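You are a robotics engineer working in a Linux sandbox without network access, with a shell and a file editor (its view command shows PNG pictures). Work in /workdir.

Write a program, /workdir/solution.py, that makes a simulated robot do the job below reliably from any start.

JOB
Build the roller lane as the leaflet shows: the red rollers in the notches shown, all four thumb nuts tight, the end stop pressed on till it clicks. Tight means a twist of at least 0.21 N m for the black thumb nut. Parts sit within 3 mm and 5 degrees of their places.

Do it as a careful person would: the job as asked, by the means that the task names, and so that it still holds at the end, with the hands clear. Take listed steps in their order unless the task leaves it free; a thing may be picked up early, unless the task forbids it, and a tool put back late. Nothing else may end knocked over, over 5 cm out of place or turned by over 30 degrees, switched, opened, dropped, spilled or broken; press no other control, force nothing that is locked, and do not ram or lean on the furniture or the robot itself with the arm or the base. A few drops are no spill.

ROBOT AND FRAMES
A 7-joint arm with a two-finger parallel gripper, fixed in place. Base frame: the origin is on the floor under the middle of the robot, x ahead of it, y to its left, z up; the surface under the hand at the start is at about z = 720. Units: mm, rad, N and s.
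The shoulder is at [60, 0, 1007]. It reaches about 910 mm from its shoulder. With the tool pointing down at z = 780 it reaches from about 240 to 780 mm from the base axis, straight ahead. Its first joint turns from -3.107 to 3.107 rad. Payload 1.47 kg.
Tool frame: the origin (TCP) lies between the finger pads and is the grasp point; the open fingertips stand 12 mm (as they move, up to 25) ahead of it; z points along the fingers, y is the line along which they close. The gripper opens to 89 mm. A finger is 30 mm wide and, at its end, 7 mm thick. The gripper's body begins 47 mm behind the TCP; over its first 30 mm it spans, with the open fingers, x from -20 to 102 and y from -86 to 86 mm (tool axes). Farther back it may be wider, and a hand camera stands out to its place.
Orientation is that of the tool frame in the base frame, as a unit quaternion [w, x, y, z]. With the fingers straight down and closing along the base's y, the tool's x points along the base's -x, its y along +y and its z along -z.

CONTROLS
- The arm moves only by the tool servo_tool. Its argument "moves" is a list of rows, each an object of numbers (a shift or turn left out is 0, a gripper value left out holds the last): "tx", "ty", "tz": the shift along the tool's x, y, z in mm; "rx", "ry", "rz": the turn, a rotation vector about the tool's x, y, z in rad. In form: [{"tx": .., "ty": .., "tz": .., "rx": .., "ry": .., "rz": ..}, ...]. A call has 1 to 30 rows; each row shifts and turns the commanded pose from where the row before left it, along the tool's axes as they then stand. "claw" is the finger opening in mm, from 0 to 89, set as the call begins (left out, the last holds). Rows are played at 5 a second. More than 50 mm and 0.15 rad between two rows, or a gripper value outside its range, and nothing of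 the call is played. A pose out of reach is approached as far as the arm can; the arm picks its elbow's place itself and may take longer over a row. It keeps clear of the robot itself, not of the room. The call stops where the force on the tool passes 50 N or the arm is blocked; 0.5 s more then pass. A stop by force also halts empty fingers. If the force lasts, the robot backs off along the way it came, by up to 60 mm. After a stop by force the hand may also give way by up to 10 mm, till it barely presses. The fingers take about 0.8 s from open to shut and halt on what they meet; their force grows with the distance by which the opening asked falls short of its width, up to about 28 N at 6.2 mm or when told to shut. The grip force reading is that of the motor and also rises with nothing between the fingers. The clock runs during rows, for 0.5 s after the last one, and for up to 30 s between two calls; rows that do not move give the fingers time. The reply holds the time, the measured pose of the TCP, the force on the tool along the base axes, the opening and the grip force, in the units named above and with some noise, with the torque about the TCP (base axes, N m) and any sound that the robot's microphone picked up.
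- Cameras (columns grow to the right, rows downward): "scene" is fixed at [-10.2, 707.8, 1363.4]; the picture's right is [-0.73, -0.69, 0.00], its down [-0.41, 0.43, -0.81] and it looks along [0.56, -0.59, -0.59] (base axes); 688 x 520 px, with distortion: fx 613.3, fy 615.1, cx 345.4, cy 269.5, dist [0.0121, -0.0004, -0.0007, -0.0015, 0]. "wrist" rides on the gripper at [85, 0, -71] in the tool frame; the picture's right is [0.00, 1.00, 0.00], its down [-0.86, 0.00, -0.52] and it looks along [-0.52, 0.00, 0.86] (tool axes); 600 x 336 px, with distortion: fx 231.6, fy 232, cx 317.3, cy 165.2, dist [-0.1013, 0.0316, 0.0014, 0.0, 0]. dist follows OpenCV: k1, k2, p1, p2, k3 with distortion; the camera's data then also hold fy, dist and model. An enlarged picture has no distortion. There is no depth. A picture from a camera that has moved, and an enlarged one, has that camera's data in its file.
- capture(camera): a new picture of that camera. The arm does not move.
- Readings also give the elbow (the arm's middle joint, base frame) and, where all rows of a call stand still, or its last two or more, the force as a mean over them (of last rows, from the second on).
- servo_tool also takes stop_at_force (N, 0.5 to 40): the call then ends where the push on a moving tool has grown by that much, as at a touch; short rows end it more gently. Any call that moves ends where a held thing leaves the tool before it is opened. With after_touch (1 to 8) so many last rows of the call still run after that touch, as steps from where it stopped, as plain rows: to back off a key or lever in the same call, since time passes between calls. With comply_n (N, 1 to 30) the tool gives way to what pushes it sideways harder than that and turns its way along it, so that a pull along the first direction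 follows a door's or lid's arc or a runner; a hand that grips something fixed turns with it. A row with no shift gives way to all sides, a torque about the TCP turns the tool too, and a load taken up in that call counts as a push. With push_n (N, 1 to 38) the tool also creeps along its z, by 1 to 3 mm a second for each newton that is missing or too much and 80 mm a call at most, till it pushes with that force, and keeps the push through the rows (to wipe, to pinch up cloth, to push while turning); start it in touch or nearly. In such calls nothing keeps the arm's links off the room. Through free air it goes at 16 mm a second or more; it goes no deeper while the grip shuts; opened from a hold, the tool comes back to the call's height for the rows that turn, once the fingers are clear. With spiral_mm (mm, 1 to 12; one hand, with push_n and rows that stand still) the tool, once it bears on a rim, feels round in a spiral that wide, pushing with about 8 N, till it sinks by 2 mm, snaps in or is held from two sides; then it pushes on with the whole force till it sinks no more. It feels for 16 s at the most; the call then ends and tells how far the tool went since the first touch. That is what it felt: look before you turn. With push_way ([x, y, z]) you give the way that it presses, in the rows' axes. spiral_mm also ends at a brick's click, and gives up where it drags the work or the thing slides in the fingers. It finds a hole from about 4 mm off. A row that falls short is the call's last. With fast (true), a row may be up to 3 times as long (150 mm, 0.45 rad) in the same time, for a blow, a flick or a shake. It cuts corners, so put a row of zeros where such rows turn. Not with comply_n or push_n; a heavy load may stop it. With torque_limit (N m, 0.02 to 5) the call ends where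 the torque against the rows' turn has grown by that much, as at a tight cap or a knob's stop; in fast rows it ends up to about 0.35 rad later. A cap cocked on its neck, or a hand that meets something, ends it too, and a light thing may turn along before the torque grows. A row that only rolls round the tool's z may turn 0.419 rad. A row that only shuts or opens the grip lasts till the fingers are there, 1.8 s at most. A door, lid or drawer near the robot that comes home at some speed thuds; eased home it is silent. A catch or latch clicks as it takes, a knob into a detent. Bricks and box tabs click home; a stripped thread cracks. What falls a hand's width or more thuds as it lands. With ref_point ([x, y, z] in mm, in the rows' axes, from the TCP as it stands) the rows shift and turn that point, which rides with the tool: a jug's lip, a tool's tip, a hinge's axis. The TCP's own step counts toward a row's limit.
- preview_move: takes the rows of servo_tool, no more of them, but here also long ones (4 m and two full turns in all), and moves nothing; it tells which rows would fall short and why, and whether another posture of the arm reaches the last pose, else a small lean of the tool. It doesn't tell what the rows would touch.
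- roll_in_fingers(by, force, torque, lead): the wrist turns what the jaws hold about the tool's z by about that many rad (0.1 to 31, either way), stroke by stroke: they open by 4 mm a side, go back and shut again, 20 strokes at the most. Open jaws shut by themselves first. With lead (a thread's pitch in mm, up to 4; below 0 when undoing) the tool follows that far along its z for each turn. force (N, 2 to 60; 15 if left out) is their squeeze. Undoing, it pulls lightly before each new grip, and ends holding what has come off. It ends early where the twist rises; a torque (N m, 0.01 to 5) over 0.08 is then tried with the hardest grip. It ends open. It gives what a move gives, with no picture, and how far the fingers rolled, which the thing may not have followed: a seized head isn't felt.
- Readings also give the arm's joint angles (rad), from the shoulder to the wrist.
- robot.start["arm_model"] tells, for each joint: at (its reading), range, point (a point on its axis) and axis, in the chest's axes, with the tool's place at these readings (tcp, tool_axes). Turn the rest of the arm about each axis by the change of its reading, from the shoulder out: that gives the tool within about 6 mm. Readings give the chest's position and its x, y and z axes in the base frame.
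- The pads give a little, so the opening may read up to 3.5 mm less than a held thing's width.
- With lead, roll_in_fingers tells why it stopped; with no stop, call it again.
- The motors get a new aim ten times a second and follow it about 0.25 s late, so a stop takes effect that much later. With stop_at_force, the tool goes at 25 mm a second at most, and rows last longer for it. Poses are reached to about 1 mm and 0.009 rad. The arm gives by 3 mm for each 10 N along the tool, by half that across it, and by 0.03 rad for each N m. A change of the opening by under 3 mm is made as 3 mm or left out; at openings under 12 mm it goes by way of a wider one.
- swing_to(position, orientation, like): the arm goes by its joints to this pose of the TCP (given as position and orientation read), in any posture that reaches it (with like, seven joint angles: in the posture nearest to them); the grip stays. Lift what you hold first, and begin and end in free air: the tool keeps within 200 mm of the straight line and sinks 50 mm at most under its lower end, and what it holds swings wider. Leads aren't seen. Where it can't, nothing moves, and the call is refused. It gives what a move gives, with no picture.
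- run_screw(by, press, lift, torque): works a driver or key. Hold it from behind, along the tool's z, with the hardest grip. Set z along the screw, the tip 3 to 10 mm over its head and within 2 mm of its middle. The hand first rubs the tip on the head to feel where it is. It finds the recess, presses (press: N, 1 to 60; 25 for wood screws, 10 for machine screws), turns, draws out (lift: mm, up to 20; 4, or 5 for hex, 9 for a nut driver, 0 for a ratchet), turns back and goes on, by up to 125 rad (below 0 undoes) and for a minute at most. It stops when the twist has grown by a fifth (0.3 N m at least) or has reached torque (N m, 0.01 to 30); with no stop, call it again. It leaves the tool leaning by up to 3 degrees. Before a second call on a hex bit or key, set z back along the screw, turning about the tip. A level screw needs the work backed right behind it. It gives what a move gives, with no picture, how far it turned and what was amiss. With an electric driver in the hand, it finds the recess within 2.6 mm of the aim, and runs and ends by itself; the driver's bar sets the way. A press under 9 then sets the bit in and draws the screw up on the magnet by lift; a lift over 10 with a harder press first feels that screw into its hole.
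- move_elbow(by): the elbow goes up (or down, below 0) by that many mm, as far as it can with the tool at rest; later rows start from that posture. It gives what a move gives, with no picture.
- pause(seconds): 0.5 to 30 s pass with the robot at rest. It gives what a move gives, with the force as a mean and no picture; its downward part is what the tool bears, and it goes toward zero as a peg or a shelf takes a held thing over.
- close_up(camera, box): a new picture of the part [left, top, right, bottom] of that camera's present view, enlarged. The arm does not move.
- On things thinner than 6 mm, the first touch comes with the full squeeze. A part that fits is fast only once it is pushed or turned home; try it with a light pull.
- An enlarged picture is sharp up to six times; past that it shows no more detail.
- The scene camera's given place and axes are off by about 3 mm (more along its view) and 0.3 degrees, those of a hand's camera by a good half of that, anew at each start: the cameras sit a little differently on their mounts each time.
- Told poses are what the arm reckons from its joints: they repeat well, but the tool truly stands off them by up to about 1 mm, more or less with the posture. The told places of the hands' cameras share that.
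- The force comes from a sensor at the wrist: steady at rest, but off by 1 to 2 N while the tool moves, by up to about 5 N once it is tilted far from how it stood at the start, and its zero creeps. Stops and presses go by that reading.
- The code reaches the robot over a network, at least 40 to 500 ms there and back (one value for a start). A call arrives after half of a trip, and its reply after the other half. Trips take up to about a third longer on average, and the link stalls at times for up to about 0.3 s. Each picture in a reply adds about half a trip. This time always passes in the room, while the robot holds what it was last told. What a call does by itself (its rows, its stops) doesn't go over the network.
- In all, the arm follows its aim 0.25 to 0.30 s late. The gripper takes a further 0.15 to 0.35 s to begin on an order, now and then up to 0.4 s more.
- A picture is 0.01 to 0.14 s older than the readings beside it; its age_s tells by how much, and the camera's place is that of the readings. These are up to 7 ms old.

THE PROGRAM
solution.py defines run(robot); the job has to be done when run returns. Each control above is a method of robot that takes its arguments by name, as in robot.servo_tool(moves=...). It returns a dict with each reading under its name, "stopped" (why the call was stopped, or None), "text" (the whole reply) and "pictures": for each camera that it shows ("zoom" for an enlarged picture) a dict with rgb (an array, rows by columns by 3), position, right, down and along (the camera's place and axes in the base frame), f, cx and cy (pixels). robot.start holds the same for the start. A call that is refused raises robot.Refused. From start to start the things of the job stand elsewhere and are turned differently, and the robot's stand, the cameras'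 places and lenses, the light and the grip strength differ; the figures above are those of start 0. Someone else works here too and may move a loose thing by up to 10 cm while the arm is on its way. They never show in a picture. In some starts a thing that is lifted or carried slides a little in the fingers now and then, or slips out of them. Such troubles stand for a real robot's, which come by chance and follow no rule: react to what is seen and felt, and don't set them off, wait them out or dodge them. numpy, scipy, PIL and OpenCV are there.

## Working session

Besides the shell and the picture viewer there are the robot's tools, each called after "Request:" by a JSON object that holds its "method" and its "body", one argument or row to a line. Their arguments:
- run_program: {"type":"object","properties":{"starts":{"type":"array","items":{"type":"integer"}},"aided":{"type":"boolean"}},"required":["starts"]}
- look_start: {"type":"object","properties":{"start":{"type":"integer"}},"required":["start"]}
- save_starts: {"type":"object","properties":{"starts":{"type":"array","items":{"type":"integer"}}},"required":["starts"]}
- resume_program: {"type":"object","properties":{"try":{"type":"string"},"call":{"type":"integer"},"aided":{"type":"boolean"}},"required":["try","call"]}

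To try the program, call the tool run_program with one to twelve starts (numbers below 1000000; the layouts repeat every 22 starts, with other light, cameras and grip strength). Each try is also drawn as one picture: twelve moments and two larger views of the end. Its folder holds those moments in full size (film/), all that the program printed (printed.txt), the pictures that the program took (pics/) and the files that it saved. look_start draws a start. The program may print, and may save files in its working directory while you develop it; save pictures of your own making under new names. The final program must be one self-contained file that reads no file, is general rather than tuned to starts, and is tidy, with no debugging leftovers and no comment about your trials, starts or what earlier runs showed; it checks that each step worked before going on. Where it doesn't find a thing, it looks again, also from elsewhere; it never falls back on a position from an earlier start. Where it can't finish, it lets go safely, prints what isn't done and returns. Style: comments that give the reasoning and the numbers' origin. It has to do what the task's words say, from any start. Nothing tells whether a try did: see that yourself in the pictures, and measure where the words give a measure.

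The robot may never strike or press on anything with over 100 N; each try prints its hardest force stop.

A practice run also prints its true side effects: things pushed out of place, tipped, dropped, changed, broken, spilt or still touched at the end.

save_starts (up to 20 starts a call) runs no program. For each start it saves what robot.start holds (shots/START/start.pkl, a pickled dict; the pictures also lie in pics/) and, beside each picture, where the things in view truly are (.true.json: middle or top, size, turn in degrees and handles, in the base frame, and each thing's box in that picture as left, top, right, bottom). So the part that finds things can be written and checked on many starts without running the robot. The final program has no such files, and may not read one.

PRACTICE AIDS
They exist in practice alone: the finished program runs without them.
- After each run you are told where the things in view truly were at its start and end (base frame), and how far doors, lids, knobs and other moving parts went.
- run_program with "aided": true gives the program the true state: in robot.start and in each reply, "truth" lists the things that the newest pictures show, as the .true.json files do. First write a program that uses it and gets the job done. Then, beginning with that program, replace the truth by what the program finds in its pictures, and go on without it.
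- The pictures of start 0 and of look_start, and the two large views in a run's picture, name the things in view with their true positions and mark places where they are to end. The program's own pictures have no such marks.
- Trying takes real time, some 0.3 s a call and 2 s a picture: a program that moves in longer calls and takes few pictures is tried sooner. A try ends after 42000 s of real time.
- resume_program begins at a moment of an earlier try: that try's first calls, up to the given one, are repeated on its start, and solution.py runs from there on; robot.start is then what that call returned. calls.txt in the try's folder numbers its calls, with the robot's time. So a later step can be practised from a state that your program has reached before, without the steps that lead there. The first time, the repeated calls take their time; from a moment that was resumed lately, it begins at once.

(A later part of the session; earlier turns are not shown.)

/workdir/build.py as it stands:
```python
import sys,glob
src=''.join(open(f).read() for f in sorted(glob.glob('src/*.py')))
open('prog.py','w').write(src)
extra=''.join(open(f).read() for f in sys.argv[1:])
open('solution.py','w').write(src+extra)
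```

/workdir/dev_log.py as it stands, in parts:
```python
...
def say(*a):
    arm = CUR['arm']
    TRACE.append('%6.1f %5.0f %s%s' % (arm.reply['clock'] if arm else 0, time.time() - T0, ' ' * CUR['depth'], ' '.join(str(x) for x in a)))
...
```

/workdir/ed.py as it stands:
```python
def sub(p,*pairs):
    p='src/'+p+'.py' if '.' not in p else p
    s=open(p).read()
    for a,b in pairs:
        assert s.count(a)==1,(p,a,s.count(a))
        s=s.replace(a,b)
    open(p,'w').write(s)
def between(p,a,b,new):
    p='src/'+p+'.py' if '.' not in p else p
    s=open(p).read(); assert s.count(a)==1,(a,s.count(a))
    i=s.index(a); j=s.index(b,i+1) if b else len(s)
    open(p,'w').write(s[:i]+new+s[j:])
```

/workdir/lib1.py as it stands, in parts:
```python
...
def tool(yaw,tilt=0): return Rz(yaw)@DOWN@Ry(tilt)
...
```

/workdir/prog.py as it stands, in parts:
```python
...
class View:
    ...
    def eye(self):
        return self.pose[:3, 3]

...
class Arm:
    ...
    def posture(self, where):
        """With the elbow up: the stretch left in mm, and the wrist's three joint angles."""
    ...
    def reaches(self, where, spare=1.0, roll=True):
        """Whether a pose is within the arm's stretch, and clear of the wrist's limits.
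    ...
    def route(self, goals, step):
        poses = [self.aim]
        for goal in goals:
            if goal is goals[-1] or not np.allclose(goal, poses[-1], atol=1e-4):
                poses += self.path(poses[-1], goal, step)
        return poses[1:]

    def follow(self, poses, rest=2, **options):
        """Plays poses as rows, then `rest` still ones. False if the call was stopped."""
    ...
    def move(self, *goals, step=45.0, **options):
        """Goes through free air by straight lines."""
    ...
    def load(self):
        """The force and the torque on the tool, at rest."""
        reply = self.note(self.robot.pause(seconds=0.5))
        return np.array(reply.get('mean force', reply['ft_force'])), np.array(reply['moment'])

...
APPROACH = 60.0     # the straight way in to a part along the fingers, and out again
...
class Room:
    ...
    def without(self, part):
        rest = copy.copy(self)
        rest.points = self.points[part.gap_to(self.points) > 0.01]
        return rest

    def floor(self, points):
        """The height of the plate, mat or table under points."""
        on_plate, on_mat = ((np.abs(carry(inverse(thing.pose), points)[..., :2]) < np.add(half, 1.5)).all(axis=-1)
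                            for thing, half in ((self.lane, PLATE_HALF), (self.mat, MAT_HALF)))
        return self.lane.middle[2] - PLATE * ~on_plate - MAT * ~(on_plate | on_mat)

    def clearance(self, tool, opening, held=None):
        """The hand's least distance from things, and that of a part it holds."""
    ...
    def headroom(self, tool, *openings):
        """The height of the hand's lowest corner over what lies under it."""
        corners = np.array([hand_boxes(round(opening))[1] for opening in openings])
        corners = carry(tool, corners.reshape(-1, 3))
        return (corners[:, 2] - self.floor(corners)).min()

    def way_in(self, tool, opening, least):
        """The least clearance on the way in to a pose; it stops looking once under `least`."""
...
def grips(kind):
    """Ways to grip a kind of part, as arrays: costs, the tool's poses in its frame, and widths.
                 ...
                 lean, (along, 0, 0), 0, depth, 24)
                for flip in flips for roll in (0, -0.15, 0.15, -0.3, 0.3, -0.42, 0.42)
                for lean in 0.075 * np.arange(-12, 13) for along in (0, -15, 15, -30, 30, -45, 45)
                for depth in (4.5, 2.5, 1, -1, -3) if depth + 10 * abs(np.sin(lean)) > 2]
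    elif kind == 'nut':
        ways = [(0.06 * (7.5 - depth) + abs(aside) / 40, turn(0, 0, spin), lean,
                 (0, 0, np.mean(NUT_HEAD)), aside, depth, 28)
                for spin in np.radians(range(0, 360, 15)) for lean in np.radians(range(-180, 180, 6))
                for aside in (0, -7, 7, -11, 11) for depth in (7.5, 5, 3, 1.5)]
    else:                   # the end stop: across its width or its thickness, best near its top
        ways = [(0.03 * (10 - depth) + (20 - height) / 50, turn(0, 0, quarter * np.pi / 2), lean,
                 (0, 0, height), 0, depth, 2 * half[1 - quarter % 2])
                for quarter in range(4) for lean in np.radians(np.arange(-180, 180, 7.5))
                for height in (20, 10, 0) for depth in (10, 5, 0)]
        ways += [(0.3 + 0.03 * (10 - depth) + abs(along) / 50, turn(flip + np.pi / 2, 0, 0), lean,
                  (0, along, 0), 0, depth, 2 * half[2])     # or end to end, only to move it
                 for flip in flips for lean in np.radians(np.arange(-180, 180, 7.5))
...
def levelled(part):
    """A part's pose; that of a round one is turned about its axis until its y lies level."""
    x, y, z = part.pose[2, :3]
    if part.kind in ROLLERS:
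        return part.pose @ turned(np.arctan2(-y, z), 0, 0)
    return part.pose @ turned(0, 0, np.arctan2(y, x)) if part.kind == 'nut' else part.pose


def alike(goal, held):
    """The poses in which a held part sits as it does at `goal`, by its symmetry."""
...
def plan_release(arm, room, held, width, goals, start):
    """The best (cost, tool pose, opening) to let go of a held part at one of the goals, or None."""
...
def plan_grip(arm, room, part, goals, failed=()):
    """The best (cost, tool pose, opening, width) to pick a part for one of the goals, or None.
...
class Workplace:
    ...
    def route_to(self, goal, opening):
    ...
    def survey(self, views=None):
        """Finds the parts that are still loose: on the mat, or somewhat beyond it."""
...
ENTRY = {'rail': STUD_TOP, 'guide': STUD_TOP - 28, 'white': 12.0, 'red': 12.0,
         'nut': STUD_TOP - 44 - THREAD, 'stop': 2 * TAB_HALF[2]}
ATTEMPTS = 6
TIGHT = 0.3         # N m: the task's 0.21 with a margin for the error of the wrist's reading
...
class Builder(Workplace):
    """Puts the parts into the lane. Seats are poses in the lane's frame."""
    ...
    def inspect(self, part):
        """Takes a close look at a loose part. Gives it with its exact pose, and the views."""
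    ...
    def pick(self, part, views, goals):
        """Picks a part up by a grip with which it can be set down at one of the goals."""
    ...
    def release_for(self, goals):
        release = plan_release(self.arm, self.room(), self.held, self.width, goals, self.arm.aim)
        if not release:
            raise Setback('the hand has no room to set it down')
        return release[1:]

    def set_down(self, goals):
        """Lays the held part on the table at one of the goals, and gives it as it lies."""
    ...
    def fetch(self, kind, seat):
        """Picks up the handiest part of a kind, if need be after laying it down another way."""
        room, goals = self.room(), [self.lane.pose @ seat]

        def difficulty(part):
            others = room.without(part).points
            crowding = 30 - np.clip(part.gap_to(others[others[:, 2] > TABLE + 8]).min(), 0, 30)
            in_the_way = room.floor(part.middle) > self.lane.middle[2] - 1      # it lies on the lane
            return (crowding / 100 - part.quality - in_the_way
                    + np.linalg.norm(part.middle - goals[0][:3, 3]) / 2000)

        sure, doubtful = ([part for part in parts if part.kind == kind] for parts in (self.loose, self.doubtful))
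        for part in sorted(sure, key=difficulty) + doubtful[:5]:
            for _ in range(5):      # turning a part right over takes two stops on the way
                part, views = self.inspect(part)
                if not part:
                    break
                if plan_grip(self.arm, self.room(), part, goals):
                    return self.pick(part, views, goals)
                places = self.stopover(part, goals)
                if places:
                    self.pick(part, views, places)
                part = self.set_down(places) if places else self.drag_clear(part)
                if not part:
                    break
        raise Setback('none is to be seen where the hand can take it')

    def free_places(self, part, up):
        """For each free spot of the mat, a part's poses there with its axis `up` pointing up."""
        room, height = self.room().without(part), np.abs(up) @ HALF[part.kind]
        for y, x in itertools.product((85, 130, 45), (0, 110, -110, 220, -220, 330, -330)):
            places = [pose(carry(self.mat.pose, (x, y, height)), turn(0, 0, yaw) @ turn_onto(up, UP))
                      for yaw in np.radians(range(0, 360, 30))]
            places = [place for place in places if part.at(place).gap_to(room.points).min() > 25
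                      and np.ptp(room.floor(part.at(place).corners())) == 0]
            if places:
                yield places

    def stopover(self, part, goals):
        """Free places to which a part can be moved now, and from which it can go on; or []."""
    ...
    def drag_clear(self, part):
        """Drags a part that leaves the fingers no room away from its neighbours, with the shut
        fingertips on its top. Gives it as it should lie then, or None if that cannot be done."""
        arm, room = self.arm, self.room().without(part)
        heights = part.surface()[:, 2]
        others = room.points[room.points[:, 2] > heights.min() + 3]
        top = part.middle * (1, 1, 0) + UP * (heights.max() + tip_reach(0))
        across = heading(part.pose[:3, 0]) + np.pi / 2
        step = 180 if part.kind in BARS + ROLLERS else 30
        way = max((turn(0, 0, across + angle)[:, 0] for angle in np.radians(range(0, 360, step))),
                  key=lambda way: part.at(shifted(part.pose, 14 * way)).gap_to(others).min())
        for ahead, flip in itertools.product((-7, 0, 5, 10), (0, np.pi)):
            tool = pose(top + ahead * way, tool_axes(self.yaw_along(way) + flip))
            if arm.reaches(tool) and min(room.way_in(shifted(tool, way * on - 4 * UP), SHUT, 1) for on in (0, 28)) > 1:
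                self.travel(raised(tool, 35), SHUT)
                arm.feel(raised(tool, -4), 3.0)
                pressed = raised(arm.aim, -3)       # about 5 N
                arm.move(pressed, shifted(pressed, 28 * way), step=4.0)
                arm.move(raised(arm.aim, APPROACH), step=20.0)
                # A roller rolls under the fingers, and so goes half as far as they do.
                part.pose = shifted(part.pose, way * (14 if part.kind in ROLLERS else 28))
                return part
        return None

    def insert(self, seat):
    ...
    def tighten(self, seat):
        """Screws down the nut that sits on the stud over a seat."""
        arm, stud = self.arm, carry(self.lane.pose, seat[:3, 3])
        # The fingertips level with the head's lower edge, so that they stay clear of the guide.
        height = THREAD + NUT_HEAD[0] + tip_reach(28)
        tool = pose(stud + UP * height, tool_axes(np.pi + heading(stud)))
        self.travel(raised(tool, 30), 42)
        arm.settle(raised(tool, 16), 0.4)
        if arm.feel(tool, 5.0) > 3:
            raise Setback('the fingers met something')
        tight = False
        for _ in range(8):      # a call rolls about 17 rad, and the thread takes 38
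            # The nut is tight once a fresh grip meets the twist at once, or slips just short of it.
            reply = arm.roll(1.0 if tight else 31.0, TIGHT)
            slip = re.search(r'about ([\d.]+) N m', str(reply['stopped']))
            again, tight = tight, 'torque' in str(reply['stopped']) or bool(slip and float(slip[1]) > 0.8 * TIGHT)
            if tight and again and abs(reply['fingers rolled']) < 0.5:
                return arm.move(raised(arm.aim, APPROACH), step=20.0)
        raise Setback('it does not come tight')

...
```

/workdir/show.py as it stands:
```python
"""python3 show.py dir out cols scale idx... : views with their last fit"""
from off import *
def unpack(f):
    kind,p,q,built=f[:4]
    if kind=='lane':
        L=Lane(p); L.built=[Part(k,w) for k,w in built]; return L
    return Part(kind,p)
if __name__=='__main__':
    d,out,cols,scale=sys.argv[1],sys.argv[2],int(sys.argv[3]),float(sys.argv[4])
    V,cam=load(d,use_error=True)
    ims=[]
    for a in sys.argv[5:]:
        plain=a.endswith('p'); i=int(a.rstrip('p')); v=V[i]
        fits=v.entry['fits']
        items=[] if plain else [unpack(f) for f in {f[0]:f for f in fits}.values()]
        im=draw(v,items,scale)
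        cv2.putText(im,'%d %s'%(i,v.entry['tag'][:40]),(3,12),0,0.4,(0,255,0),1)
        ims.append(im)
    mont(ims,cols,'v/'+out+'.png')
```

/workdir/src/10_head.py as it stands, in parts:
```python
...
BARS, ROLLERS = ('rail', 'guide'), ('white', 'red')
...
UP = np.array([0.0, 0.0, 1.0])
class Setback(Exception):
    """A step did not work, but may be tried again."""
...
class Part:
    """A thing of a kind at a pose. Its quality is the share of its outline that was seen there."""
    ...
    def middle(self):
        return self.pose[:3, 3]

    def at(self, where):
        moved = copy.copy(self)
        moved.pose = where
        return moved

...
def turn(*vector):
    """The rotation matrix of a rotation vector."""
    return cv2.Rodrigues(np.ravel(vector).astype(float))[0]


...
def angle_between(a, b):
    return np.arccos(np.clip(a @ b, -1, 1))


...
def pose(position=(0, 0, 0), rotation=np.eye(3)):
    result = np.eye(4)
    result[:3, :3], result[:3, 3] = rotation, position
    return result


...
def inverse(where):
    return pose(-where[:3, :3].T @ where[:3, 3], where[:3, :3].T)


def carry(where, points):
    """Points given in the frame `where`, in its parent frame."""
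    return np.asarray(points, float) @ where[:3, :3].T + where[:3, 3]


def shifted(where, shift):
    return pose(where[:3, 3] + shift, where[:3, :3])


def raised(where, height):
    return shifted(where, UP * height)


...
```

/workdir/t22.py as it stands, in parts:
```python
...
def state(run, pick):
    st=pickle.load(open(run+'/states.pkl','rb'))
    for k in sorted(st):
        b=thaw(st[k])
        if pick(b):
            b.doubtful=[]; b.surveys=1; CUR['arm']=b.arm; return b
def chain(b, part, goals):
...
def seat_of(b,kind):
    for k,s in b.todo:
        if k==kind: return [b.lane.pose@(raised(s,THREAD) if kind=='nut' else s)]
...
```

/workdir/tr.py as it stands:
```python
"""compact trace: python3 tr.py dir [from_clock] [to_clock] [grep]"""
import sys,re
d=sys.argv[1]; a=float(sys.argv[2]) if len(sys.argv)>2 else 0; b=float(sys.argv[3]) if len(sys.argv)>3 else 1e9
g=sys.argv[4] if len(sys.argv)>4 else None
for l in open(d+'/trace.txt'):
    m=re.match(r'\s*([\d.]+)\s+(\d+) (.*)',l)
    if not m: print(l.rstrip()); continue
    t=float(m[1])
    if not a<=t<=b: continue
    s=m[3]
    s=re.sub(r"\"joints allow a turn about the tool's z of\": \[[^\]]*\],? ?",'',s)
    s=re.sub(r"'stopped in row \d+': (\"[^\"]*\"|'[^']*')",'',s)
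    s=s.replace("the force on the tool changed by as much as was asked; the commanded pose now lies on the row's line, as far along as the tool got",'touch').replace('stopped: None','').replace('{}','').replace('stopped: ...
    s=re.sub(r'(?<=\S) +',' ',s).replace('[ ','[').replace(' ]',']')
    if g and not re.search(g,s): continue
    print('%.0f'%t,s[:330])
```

```bash
cd /workdir && python3 - <<'EOF'
from ed import *
between('70_build','    def stopover(','    def drag_clear','''    def stopover(self, part, goals):
        """Free places to which a part can be moved now, and from which it can go on; or [].

        A nut that lay on its head is held by a corner of the pads. To stand it on its rim, the
        pads' other corner has to stay clear of the mat, so it is let go a few mm above that."""
        arm, room = self.arm, self.room()
        ups = np.eye(3)[::-1] if part.kind in ('nut', 'stop') else [UP]
        upright = next(self.free_places(part, UP), goals)
        for onward, drop, up in itertools.product((goals, upright), (0, 4), ups):
            for places in itertools.islice(self.free_places(part, up), 2):
                if plan_grip(arm, room, part, [raised(place, drop) for place in places]):
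                    places = [raised(place, drop) for place in places
                              if plan_grip(arm, room.without(part), part.at(place), onward)]
                    if places and plan_grip(arm, room, part, places):
                        return places
        return []

''')
EOF
python3 build.py dev_log.py; cat > t23.py <<'EOF'
from t22 import *
b=state('runs/020_start8',lambda b:len(b.todo)==4)
b.loose=[p for p in b.loose if p.kind!='nut']
for xy in ((0,150),(330,-50),(-330,-50),(-300,270),(0,0)):
    spot=carry(b.lane.pose,xy+(0,)); spot[2]=b.room().floor(spot)+8.25+(31.3 if xy==(0,0) else 0)
    t=time.time(); print(xy,chain(b,Part('nut',pose(spot,turn(np.pi,0,0))),seat_of(b,'nut')),round(time.time()-t,1))
EOF
timeout 570 python3 t23.py
```

```text
(0, 150) STUCK 2.3
(330, -50) STUCK 2.3
(-330, -50) via(up[-1  1  0] w28 l0.94/0.63) go c1.75 l0.73 24.1
(-300, 270) STUCK 1.4
(0, 0) via(up[0 1 0] w28 l0.94/0.63) go c1.75 l0.73 246.5
```

```bash
cd /workdir && python3 - <<'EOF'
from ed import *
sub('50_plan',("for aside in (0, -7, 7, -11, 11) for depth in (7.5, 5, 3, 1.5)]","for aside in (0, -7, 7, -10, 10) for depth in (7.5, 5, 3, 1.5, 0)]"))
sub('70_build',("(goals, upright), (0, 4), ups)","(goals, upright), (0, 4, 7), ups)"))
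EOF
python3 build.py dev_log.py; sed -i 's/,(0,0)):/):/' t23.py; timeout 570 python3 t23.py
```

```text
(0, 150) STUCK 42.6
(330, -50) STUCK 25.0
(-330, -50) via(up[-1  1  0] w28 l0.84/0.73) go c1.75 l0.73 27.8
(-300, 270) STUCK 22.9
```

```bash
cd /workdir && cat > t23.py <<'EOF'
from t22 import *
b=state('runs/020_start8',lambda b:len(b.todo)==4)
b.loose=[p for p in b.loose if p.kind!='nut']
spot=carry(b.lane.pose,(330,-50,0)); room=b.room(); spot[2]=room.floor(spot)+8.25
p=Part('nut',pose(spot,turn(np.pi,0,0)))
places=next(b.free_places(p,np.array([1.,0,0])))
goals=seat_of(b,'nut')
print([bool(plan_grip(b.arm,room,p.at(q),goals)) for q in places])
c,T,w=grips('nut'); T=levelled(p)@T
n=0
for i in np.argsort(c):
    t=T[i]; l=angle_between(t[:3,2],-UP)
    if 0.45<l<0.99 and room.headroom(t,28,34)>1.2 and b.arm.reaches(t):
        held=p.at(inverse(t)@p.pose)
        tools=[x@inverse(held.pose) for g in places for x in alike(raised(g,4),held)]
        tools=[x for x in tools if x[2,2]<-0.42]
        hr=max([room.headroom(x,28) for x in tools],default=None)
        if hr>-3:
          print(round(c[i],2),round(l,2),room.headroom(t,28,34).round(1),hr.round(1),room.way_in(t,34,0).round(1),[plan_release(b.arm,room,held,28,[raised(q,7)],t) is not None for q in places].count(True))
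          n+=1
        if n>8: break
print(n)
EOF
python3 t23.py
```

```text
[False, True, True, True, True, True, True, True, True, True, True, True]
0.62 0.52 1.3 -1.0 -7.5 0
0.62 0.52 1.3 -1.0 -5.0 0
0.62 0.52 1.3 -1.0 -1.3 0
0.62 0.52 1.3 -1.0 -5.6 0
0.62 0.52 1.3 -1.0 -4.6 0
0.62 0.52 1.3 -1.0 5.3 0
0.62 0.52 1.3 -1.0 -6.0 0
0.62 0.52 1.3 -1.0 -114.9 0
0.62 0.52 1.3 -1.0 5.2 0
9
```

```bash
cd /workdir && cat >> t23.py <<'EOF'
tools=[x@inverse(held.pose) for g in places for x in alike(raised(g,7),held)]
for x in tools:
    if x[2,2]<-0.42 and room.headroom(x,28)>1: print(x[:3,2],x[:3,0],room.headroom(x,28).round(1),np.array(b.arm.posture(x)),b.arm.reaches(x),b.arm.reaches(raised(x,70)),room.clearance(x,28),room.way_in(x,32,-1))
EOF
python3 t23.py | tail -14
```

```text
0.62 0.52 1.3 -1.0 5.2 0
9
[-0.87  0.   -0.5 ] [-0.5  -0.    0.87] 2.0 [149.11   0.03   1.64  -3.12] False False -39.74439700819363 -39.74439700819363
[-0.75 -0.43 -0.5 ] [-0.43 -0.25  0.87] 2.0 [163.34   0.22   1.59   3.01] False False -18.068323395335426 -18.068323395335426
[-0.43 -0.75 -0.5 ] [-0.25 -0.43  0.87] 2.0 [212.83   0.48   1.44   2.9 ] False False -6.330393099859691 -6.330393099859691
[-0.   -0.87 -0.5 ] [ 0.   -0.5   0.87] 2.0 [288.95   0.8    1.24   2.88] False False 15.0 15.0
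[ 0.43 -0.75 -0.5 ] [ 0.25 -0.43  0.87] 2.0 [378.76   1.24   1.09   2.96] False False 15.0 15.0
[ 0.75 -0.43 -0.5 ] [ 0.43 -0.25  0.87] 2.0 [464.73   1.87   1.05   3.13] False False 15.0 15.0
[ 0.87 -0.   -0.5 ] [0.5  0.   0.87] 2.0 [528.29   2.94   1.21  -3.11] False False 15.0 15.0
[ 0.75  0.43 -0.5 ] [0.43 0.25 0.87] 2.0 [483.75   2.07   1.08   3.09] False False 15.0 15.0
[ 0.43  0.75 -0.5 ] [0.25 0.43 0.87] 2.0 [401.68   1.38   1.06  -2.99] False False 15.0 15.0
[ 0.    0.87 -0.5 ] [-0.    0.5   0.87] 2.0 [310.91   0.9    1.2   -2.89] False False 15.0 15.0
[-0.43  0.75 -0.5 ] [-0.25  0.43  0.87] 2.0 [229.98   0.56   1.39  -2.89] False False -6.471866855513895 -6.471866855513895
[-0.75  0.43 -0.5 ] [-0.43  0.25  0.87] 2.0 [172.75   0.28   1.56  -2.97] False False -18.666883681546494 -18.666883681546494
```

```bash
cd /workdir && python3 - <<'EOF'
from ed import *
sub('70_build',("""        for y, x in itertools.product((85, 130, 45), (0, 110, -110, 220, -220, 330, -330)):
""","""        spots = [(0, 85), (-330, -70), (330, -70)]      # before the lane and beside it
        for x, y in spots + list(itertools.product((-110, 110, -220, 220, -330, 330, 0), (85, 135, 40))):
"""),("itertools.islice(self.free_places(part, up), 2)","itertools.islice(self.free_places(part, up), 3)"))
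EOF
python3 build.py dev_log.py; cat > t23.py <<'EOF'
from t22 import *
for run,n in (('runs/020_start8',4),('runs/020_start2',2)):
  b=state(run,lambda b:len(b.todo)==n); print(b.lane.middle)
  b.loose=[p for p in b.loose if p.kind!='nut']
  for xy in ((0,150),(330,-50),(-300,270)):
    spot=carry(b.lane.pose,xy+(0,)); spot[2]=b.room().floor(spot)+8.25
    t=time.time(); print(xy,chain(b,Part('nut',pose(spot,turn(np.pi,0,0))),seat_of(b,'nut')),round(time.time()-t,1),flush=True)
EOF
timeout 570 python3 t23.py
```

```text
[523.88  19.57 731.53]
(0, 150) via(up[ 0 -1  0] w28 l0.52/1.05) go c1.95 l0.52 41.6
(330, -50) via(up[0 1 0] w28 l0.52/1.05) go c1.95 l0.52 35.1
(-300, 270) via(up[1 0 0] w28 l0.52/1.05) go c1.95 l0.52 34.4
[575.34  20.56 731.86]
(0, 150) via(up[0 1 0] w28 l0.84/0.73) go c1.75 l0.52 29.8
(330, -50) via(up[-1 -1  0] w28 l0.84/0.73) go c1.74 l0.73 31.7
(-300, 270) via(up[-1  1  0] w28 l0.84/0.73) go c1.75 l0.52 29.6
```

```bash
cd /workdir && python3 - <<'EOF'
import pickle,glob
P={}
for s in (2,3,5,8,9,10):
    st=pickle.load(open('shots/%d/start.pkl'%s,'rb')); P[s]=round(float(st['pictures']['scene']['position'][0]),1), round(float(st['pictures']['scene']['position'][1]),1)
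print(P)
open('dev_chaos.py','w').write('''
# ---- development only: forced drops ----
import random
PLAIN = %r
CHANCE = {'rail': 0.6, 'guide': 0.6, 'white': 0.25, 'red': 0.25, 'nut': 0.5, 'stop': 0.7}
DROPPED = set()
_insert = Builder.insert
def _chaos_insert(self, seat):
    scene = self.arm.robot.start['pictures']['scene']['position']
    key = (self.held.kind, tuple(seat[:3, 3].round()))
    if not any(abs(scene[0] - x) + abs(scene[1] - y) < 0.3 for x, y in PLAIN) and key not in DROPPED:
        DROPPED.add(key)
        rng = random.Random(str(key) + str(scene[0]))
        if rng.random() < CHANCE[self.held.kind]:
            arm = self.arm
            goal = raised(self.release_for([self.lane.pose @ seat])[0], ENTRY[self.held.kind] + 25)
            poses = arm.route(self.route_to(goal, None), 30.0)
            n = rng.randrange(1, max(2, len(poses) - 2))
            arm.follow(poses[:n], rest=0)
            say('!! CHAOS drop', self.held.kind, 'at', carry(inverse(self.lane.pose), arm.tool[:3, 3]))
            arm.follow(poses[n:n + 4] or poses[-1:], rest=2, claw=float(self.width + 10))
            arm.follow([arm.aim], rest=0, claw=0.0)
            arm.follow([arm.aim], rest=3)
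    return _insert(self, seat)
Builder.insert = _chaos_insert
''' % list(P.values()))
EOF
cat > dev_x.py <<'EOF'
CHANCE.update(rail=1.0, red=1.0)
_prep1 = Builder.prepare
def _prep2(self):
    steps = _prep1(self)
    part, views = self.inspect([p for p in self.loose if p.kind == 'white'][0])
    part = self.drag_clear(part); say('dragged', part and carry(inverse(self.lane.pose), part.middle)); self.inspect(part)
    part, views = self.inspect([p for p in self.loose if p.kind == 'nut'][0])
    part = self.drag_clear(part); say('dragged', part and carry(inverse(self.lane.pose), part.middle)); self.inspect(part)
    return steps[:3]
Builder.prepare = _prep2
EOF
python3 build.py dev_log.py dev_chaos.py dev_x.py; python3 -c "import solution"
```

```text
{2: (-112.9, -718.1), 3: (232.0, 894.2), 5: (110.5, 488.3), 8: (47.4, -634.0), 9: (35.7, 510.3), 10: (122.4, 641.0)}
```

Request:
{"method": "run_program", "body": {
  "starts": [22]
}}

```text
start 22: the program ran to its end; ended at 670 s after 306 calls; force stops 0; side effects: none; picture: runs/022_start22/film.png
truly, at the start (base frame, mm): notched rail middle [459.0, 20.0, 740.0], turned -90.0 degrees; yellow guide middle [377.0, 20.0, 734.0], turned -90.0 degrees; notched rail middle [418.0, 20.0, 740.0], turned -90.0 degrees; yellow guide middle [300.0, -44.0, 728.0], turned -92.0 degrees; white roller middle [461.0, 360.0, 738.0], turned -90.0 degrees; red brake roller middle [513.0, -320.0, 738.0], turned -90.0 degrees; white roller middle [357.0, 360.0, 738.0], turned -90.0 degrees; white roller middle [408.0, -357.0, 738.0], turned 99.0 degrees; red brake roller middle [513.0, 360.0, 738.0], turned -90.0 degrees; white roller middle [565.0, -320.0, 738.0], turned -90.0 degrees; white roller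 middle [298.0, 301.0, 732.0], turned 95.0 degrees; white roller middle [461.0, -320.0, 738.0], turned -90.0 degrees; white roller middle [565.0, 360.0, 738.0], turned -90.0 degrees; white roller middle [357.0, -320.0, 738.0], turned -90.0 degrees; black thumb nut middle [672.0, 302.0, 731.0], turned -114.0 degrees; black thumb nut middle [627.0, 352.0, 734.0], turned -90.0 degrees
truly, at the end (base frame, mm): notched rail middle [459.0, 20.0, 740.0], turned -90.0 degrees; yellow guide middle [377.0, 20.0, 734.0], turned -90.0 degrees; notched rail middle [418.0, 20.0, 740.0], turned -90.0 degrees; yellow guide middle [300.0, -44.0, 728.0], turned -92.0 degrees; white roller middle [461.0, 361.0, 738.0], turned -90.0 degrees; red brake roller middle [513.0, -320.0, 738.0], turned -90.0 degrees; white roller middle [357.0, 360.0, 738.0], turned -90.0 degrees; white roller middle [409.0, -354.0, 738.0], turned 90.0 degrees; red brake roller middle [513.0, 360.0, 738.0], turned -90.0 degrees; white roller middle [565.0, -321.0, 738.0], turned -90.0 degrees; white roller middle [298.0, 301.0, 732.0], turned 95.0 degrees; white roller middle [461.0, -322.0, 738.0], turned -90.0 degrees; white roller middle [565.0, 361.0, 738.0], turned -90.0 degrees; white roller middle [357.0, -321.0, 738.0], turned -90.0 degrees; black thumb nut middle [672.0, 302.0, 731.0], turned -114.0 degrees; black thumb nut middle [627.0, 352.0, 734.0], turned -90.0 degrees
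getting ready: it is not where it was seen
getting ready: it is not where it was seen
getting ready: it is not where it was seen
getting ready: it is not where it was seen
getting ready: it is not where it was seen
getting ready: it is not where it was seen
Gave up at: getting ready. Not built: anything.
calls 306 real 594
```

```bash
cd /workdir && python3 tr.py runs/022_start22 50 130 | cut -c1-260 | head -24
```

```text
50  fit calibrate lane views [8, 9, 10, 11, 12, 13, 14, 15, 16] q 1.00 [0.99 1. 1. 1. 1. 1. 1. 1. 1.] moved [0.11 -0.05 -0.08] [-0. 0.4 3.8]
50  lane [573.62 19.7 731.19] [-0.4 0.3 1570.1] cam [1.55 0.48 -0.25] [0.5 0.1 -1.9]
50 fit prepare mat views [1, 2, 3, 4, 5, 6] q 0.73 [0.78 0.56 0.52 0.94 0.89 0.93] moved [1.27 -0.06 0.] [0. -0. 0.3]
50 survey call 36
50  loose guide [1. 196. 3.] 1.00; stop [392. -54. 29.] 1.00; guide [-63. 273. -4.] 0.99; rail [1. 155. 9.] 0.99; rail [1. 114. 9.] 0.98; nut [332. -54. 4.] 0.89; white [-340. 9. 4.] 0.85; nut [-281. -125. -3.] 0.85; nut [-331. -54. 3.] 0.83; red [340. 61. 7.]
50 inspect white [-339.59 8.77 3.66] tilt 0.01 q 0.85 call 36
81  fit inspect white views [17, 18] q 0.91 [0.9 0.92] moved [-0.7 -0.23 2.96] [-0. -7.3 -3.2]
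81 drag_clear white [-340.27 8.53 6.63] tilt 0.00 q 0.91 call 40
85  . feel{ 3.0} pos [558.9, -321.2, 774.1] F [0.0, -0.8, 0.7] M [0.08, -0.02, 0.0] op 0.0 row 20: touch 
94 dragged [-340.27 -5.47 6.63]
94 inspect white [-340.27 -5.47 6.63] tilt 0.00 q 0.91 call 44
100  fit inspect white views [19, 20] q 0.23 [0.24 0.23] moved [0.18 -0.78 0.17] [-3.1 85.2 123.1]
100  !! SETBACK it is not where it was seen
123 read_leaflet call 64
127  [1, 4]
127 calibrate call 66
```

```bash
cd /workdir && awk '$1>=40 && $1<=46' runs/022_start22/joints.txt | cut -c1-75; python3 show.py runs/022_start22 out 2 0.8 17 18 19 20; grep -n "drag\|roll" dev_x.py | head -3; ls runs/018_start0 runs/019_start0 | head -3; grep -h -A12 "^def run" runs/019_start0/solution.py | tail -1
```

```text
41 85.1 servo_tool [557.9, -320.9, 809.4] [-0.001, 1.0, -0.003, -0.001] j [
42 90.0 servo_tool [558.9, -321.2, 774.1] [-0.001, 1.0, -0.003, -0.001] j [
43 92.6 servo_tool [587.2, -319.9, 771.6] [0.0, 1.0, 0.002, -0.001] j [-0.3
44 94.2 servo_tool [586.2, -321.0, 831.1] [0.0, 1.0, 0.001, 0.0] j [-0.304,
45 98.2 servo_tool [491.8, -340.0, 848.2] [0.001, 0.707, 0.707, 0.001] j [-
6:    part = self.drag_clear(part); say('dragged', part and carry(inverse(self.lane.pose), part.middle)); self.inspect(part)
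8:    part = self.drag_clear(part); say('dragged', part and carry(inverse(self.lane.pose), part.middle)); self.inspect(part)
runs/018_start0:
calls.txt
film
    self.__dict__.update(thaw(STATE).__dict__)
```

View /workdir/v/out.png

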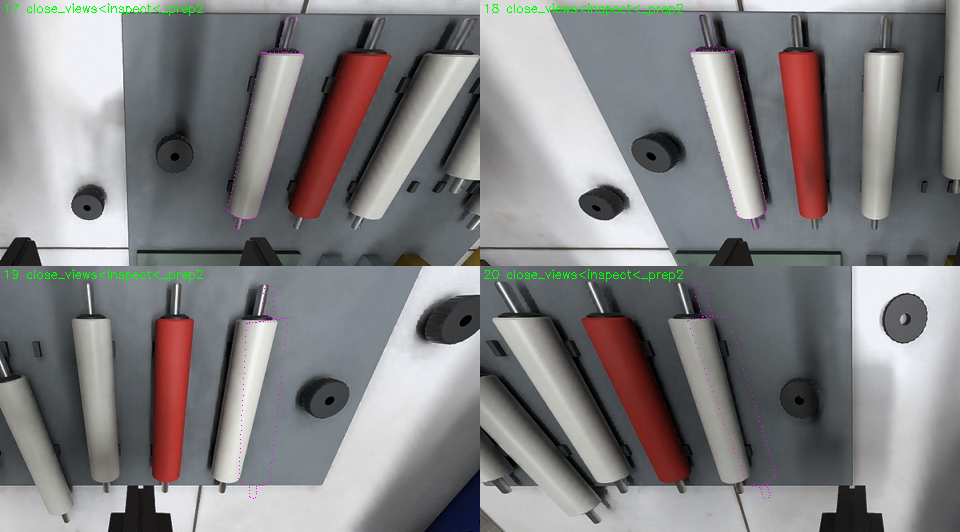

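```bash
cd /workdir && python3 - <<'EOF'
from ed import *
between('70_build',"        sure, doubtful = (","    def free_places",'''        sure, doubtful = ([part for part in parts if part.kind == kind] for parts in (self.loose, self.doubtful))
        hemmed_in = None
        for part in sorted(sure, key=difficulty) + doubtful[:5]:
            for _ in range(4):      # turning a part right over takes two stops on the way
                part, views = self.inspect(part)
                if not part:
                    break
                if plan_grip(self.arm, self.room(), part, goals):
                    return self.pick(part, views, goals)
                places = self.stopover(part, goals)
                if not places:
                    hemmed_in = part
                    break
                self.pick(part, views, places)
                part = self.set_down(places)
        if hemmed_in:
            self.drag_clear(hemmed_in)
        raise Setback('the hand has no room to grip it' if hemmed_in else 'none is to be seen')

''')
sub('70_build',("""        spots = [(0, 85), (-330, -70), (330, -70)]      # before the lane and beside it
        for x, y in spots + list(itertools.product((-110, 110, -220, 220, -330, 330, 0), (85, 135, 40))):
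""","""        # Before the lane and beside it, but not on the chocks between which the rollers lay.
        spots = [(0, 85), (-330, -120), (330, -120), (0, 135), (0, 40)]
        for x, y in spots + list(itertools.product((-110, 110, -200, 200), (85, 135, 40))):
"""),
('''        """Drags a part that leaves the fingers no room away from its neighbours, with the shut
        fingertips on its top. Gives it as it should lie then, or None if that cannot be done."""
''','''        """Drags a part away from its neighbours, with the shut fingertips on its top."""
'''),
("""                arm.move(raised(arm.aim, APPROACH), step=20.0)
                # A roller rolls under the fingers, and so goes half as far as they do.
                part.pose = shifted(part.pose, way * (14 if part.kind in ROLLERS else 28))
                return part
        return None
""","""                return arm.move(raised(arm.aim, APPROACH), step=20.0)
"""),("ATTEMPTS = 6","ATTEMPTS = 8"))
EOF
cat > dev_x.py <<'EOF'
CHANCE.update(rail=1.0, red=1.0)
_prep1 = Builder.prepare
def _prep2(self):
    steps = _prep1(self)
    for part in (max([p for p in self.loose if p.kind == 'white'], key=lambda p: -p.middle[0]), [p for p in self.loose if p.kind == 'nut'][0]):
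        part, views = self.inspect(part)
        self.drag_clear(part)
    self.survey()
    return steps[:3]
Builder.prepare = _prep2
EOF
python3 build.py dev_log.py dev_chaos.py dev_x.py; python3 -c "import solution"
```

```text
(no output)
```

Request:
{"method": "run_program", "body": {
  "starts": [22]
}}

```text
start 22: the program ran to its end; ended at 755 s after 340 calls; force stops 0; side effects: none; picture: runs/023_start22/film.png
truly, at the start (base frame, mm): notched rail middle [459.0, 20.0, 740.0], turned -90.0 degrees; yellow guide middle [377.0, 20.0, 734.0], turned -90.0 degrees; notched rail middle [418.0, 20.0, 740.0], turned -90.0 degrees; yellow guide middle [300.0, -44.0, 728.0], turned -92.0 degrees; white roller middle [461.0, 360.0, 738.0], turned -90.0 degrees; red brake roller middle [513.0, -320.0, 738.0], turned -90.0 degrees; white roller middle [357.0, 360.0, 738.0], turned -90.0 degrees; white roller middle [408.0, -357.0, 738.0], turned 99.0 degrees; red brake roller middle [513.0, 360.0, 738.0], turned -90.0 degrees; white roller middle [565.0, -320.0, 738.0], turned -90.0 degrees; white roller middle [298.0, 301.0, 732.0], turned 95.0 degrees; white roller middle [461.0, -320.0, 738.0], turned -90.0 degrees; white roller middle [565.0, 360.0, 738.0], turned -90.0 degrees; white roller middle [357.0, -320.0, 738.0], turned -90.0 degrees; black thumb nut middle [672.0, 302.0, 731.0], turned -114.0 degrees; black thumb nut middle [627.0, 352.0, 734.0], turned -90.0 degrees
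truly, at the end (base frame, mm): notched rail middle [471.0, 21.0, 734.0], turned -90.0 degrees; yellow guide middle [377.0, 20.0, 734.0], turned -90.0 degrees; notched rail middle [646.0, 21.0, 746.0], turned -90.0 degrees; yellow guide middle [300.0, -44.0, 728.0], turned -92.0 degrees; white roller middle [461.0, 360.0, 738.0], turned -90.0 degrees; red brake roller middle [513.0, -320.0, 738.0], turned -90.0 degrees; white roller middle [357.0, 360.0, 738.0], turned -90.0 degrees; white roller middle [408.0, -357.0, 738.0], turned 98.0 degrees; red brake roller middle [513.0, 360.0, 738.0], turned -90.0 degrees; white roller middle [565.0, -320.0, 738.0], turned -90.0 degrees; white roller middle [284.0, 300.0, 732.0], turned 95.0 degrees; white roller middle [461.0, -320.0, 738.0], turned -90.0 degrees; white roller middle [565.0, 360.0, 738.0], turned -90.0 degrees; white roller middle [357.0, -320.0, 738.0], turned -90.0 degrees; black thumb nut middle [672.0, 302.0, 731.0], turned -114.0 degrees; black thumb nut middle [627.0, 352.0, 734.0], turned -90.0 degrees
notched rail: it slipped out of the fingers
notched rail: none is to be seen
notched rail: none is to be seen
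notched rail: none is to be seen
notched rail: none is to be seen
notched rail: none is to be seen
notched rail: none is to be seen
notched rail: none is to be seen
notched rail: none is to be seen
Gave up at: notched rail. Not built: notched rail, red roller.
calls 340 real 744
```

```bash
cd /workdir && python3 tr.py runs/023_start22 50 330 'drag|CHAOS|feel|inspect |recover' | cut -c1-170 | head -24; awk '$1>=48 && $1<=56' runs/023_start22/joints.txt | cut -c1-60; python3 - <<'EOF'
from off import *
V,_=load('runs/023_start22')
print([i for i,v in enumerate(V) if v.entry['tag'].startswith('overlook')][-20:])
EOF
```

```text
54 inspect white [281.81 272.97 2.58] tilt 0.04 q 0.71 call 36
83  fit inspect white views [17, 18] q 0.69 [0.78 0.61] moved [-1.07 1.84 -0.19] [0. -9.4 -12.2]
83 drag_clear white [280.5 274.66 2.44] tilt 0.03 q 0.69 call 40
87  . feel{ 3.0} pos [306.7, 301.1, 769.0] F [0.1, -0.4, 0.2] M [0.06, 0.01, 0.0] op 0.0 
96 inspect nut [-331.18 -53.39 3.37] tilt 0.02 q 0.88 call 44
102  fit inspect nut views [19, 20] q 0.96 [0.95 0.96] moved [0.07 -0.72 0.07] [29.5 -20.3 -2091.9]
102  fit inspect nut views [19, 20] q 0.95 [0.94 0.96] moved [0.01 -0.04 0.01] [0. 0. 0.]
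102 drag_clear nut [-331.9 -53.42 3.44] tilt 0.00 q 0.95 call 48
105  . feel{ 3.0} pos [620.3, -312.7, 766.3] F [-0.1, -0.3, 0.6] M [0.06, 0.01, 0.0] op 0.0 row 20: touch 
132  inspect rail [0.52 114.29 9.21] tilt 0.00 q 0.99 call 66
163   fit inspect rail views [27, 28] q 1.00 [1. 1.] moved [-0.3 0.5 -0.74] [1.7 1.8 -0.4]
167   . feel{ 5.0} pos [459.0, 20.1, 761.2] F [0.3, -0.3, 0.1] M [0.03, 0.04, 0.01] op 26.0 
176  !! CHAOS drop rail at [-0.43 115. 112.41]
179 recover call 80
218  inspect rail [0.62 155.98 8.96] tilt 0.00 q 0.98 call 106
244   fit inspect rail views [40, 41] q 1.00 [1. 1.] moved [-0.58 0.53 -0.12] [0.3 0.1 -1.4]
248   . feel{ 5.0} pos [417.8, 19.8, 761.6] F [0.1, -0.3, 0.1] M [0.03, 0.01, 0.01] op 26.0 
286   . feel{ 4.0} pos [644.8, 20.3, 824.2] F [0.3, -0.4, -4.5] M [0.06, 0.05, 0.01] op 16.0 
289   . feel{ 4.0} pos [645.5, 20.5, 770.4] F [0.2, -0.2, -2.4] M [-0.03, -0.01, 0.02] op 16.0 row 19: touch 
309 recover call 154
49 105.0 servo_tool [620.3, -312.3, 802.1] [0.0, 1.0, 0.002,
50 109.9 servo_tool [620.3, -312.7, 766.3] [0.0, 1.0, 0.002,
51 112.5 servo_tool [647.7, -313.4, 766.2] [0.001, 1.0, 0.00
52 114.2 servo_tool [647.4, -312.7, 823.3] [0.0, 1.0, 0.002,
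53 116.2 servo_tool [647.4, -312.7, 823.0] [0.0, 1.0, 0.002,
54 117.0 servo_tool [647.4, -312.7, 823.0] [0.0, 1.0, 0.002,
55 119.0 servo_tool [614.1, -299.2, 967.7] [0.086, 0.985, 0.
[96, 97, 102, 103, 104, 105, 106, 107, 112, 113, 114, 115, 116, 117, 122, 123, 124, 125, 126, 127]
```

```bash
cd /workdir && python3 show.py runs/023_start22 out 2 1.0 103 106
```

```text
(no output)
```

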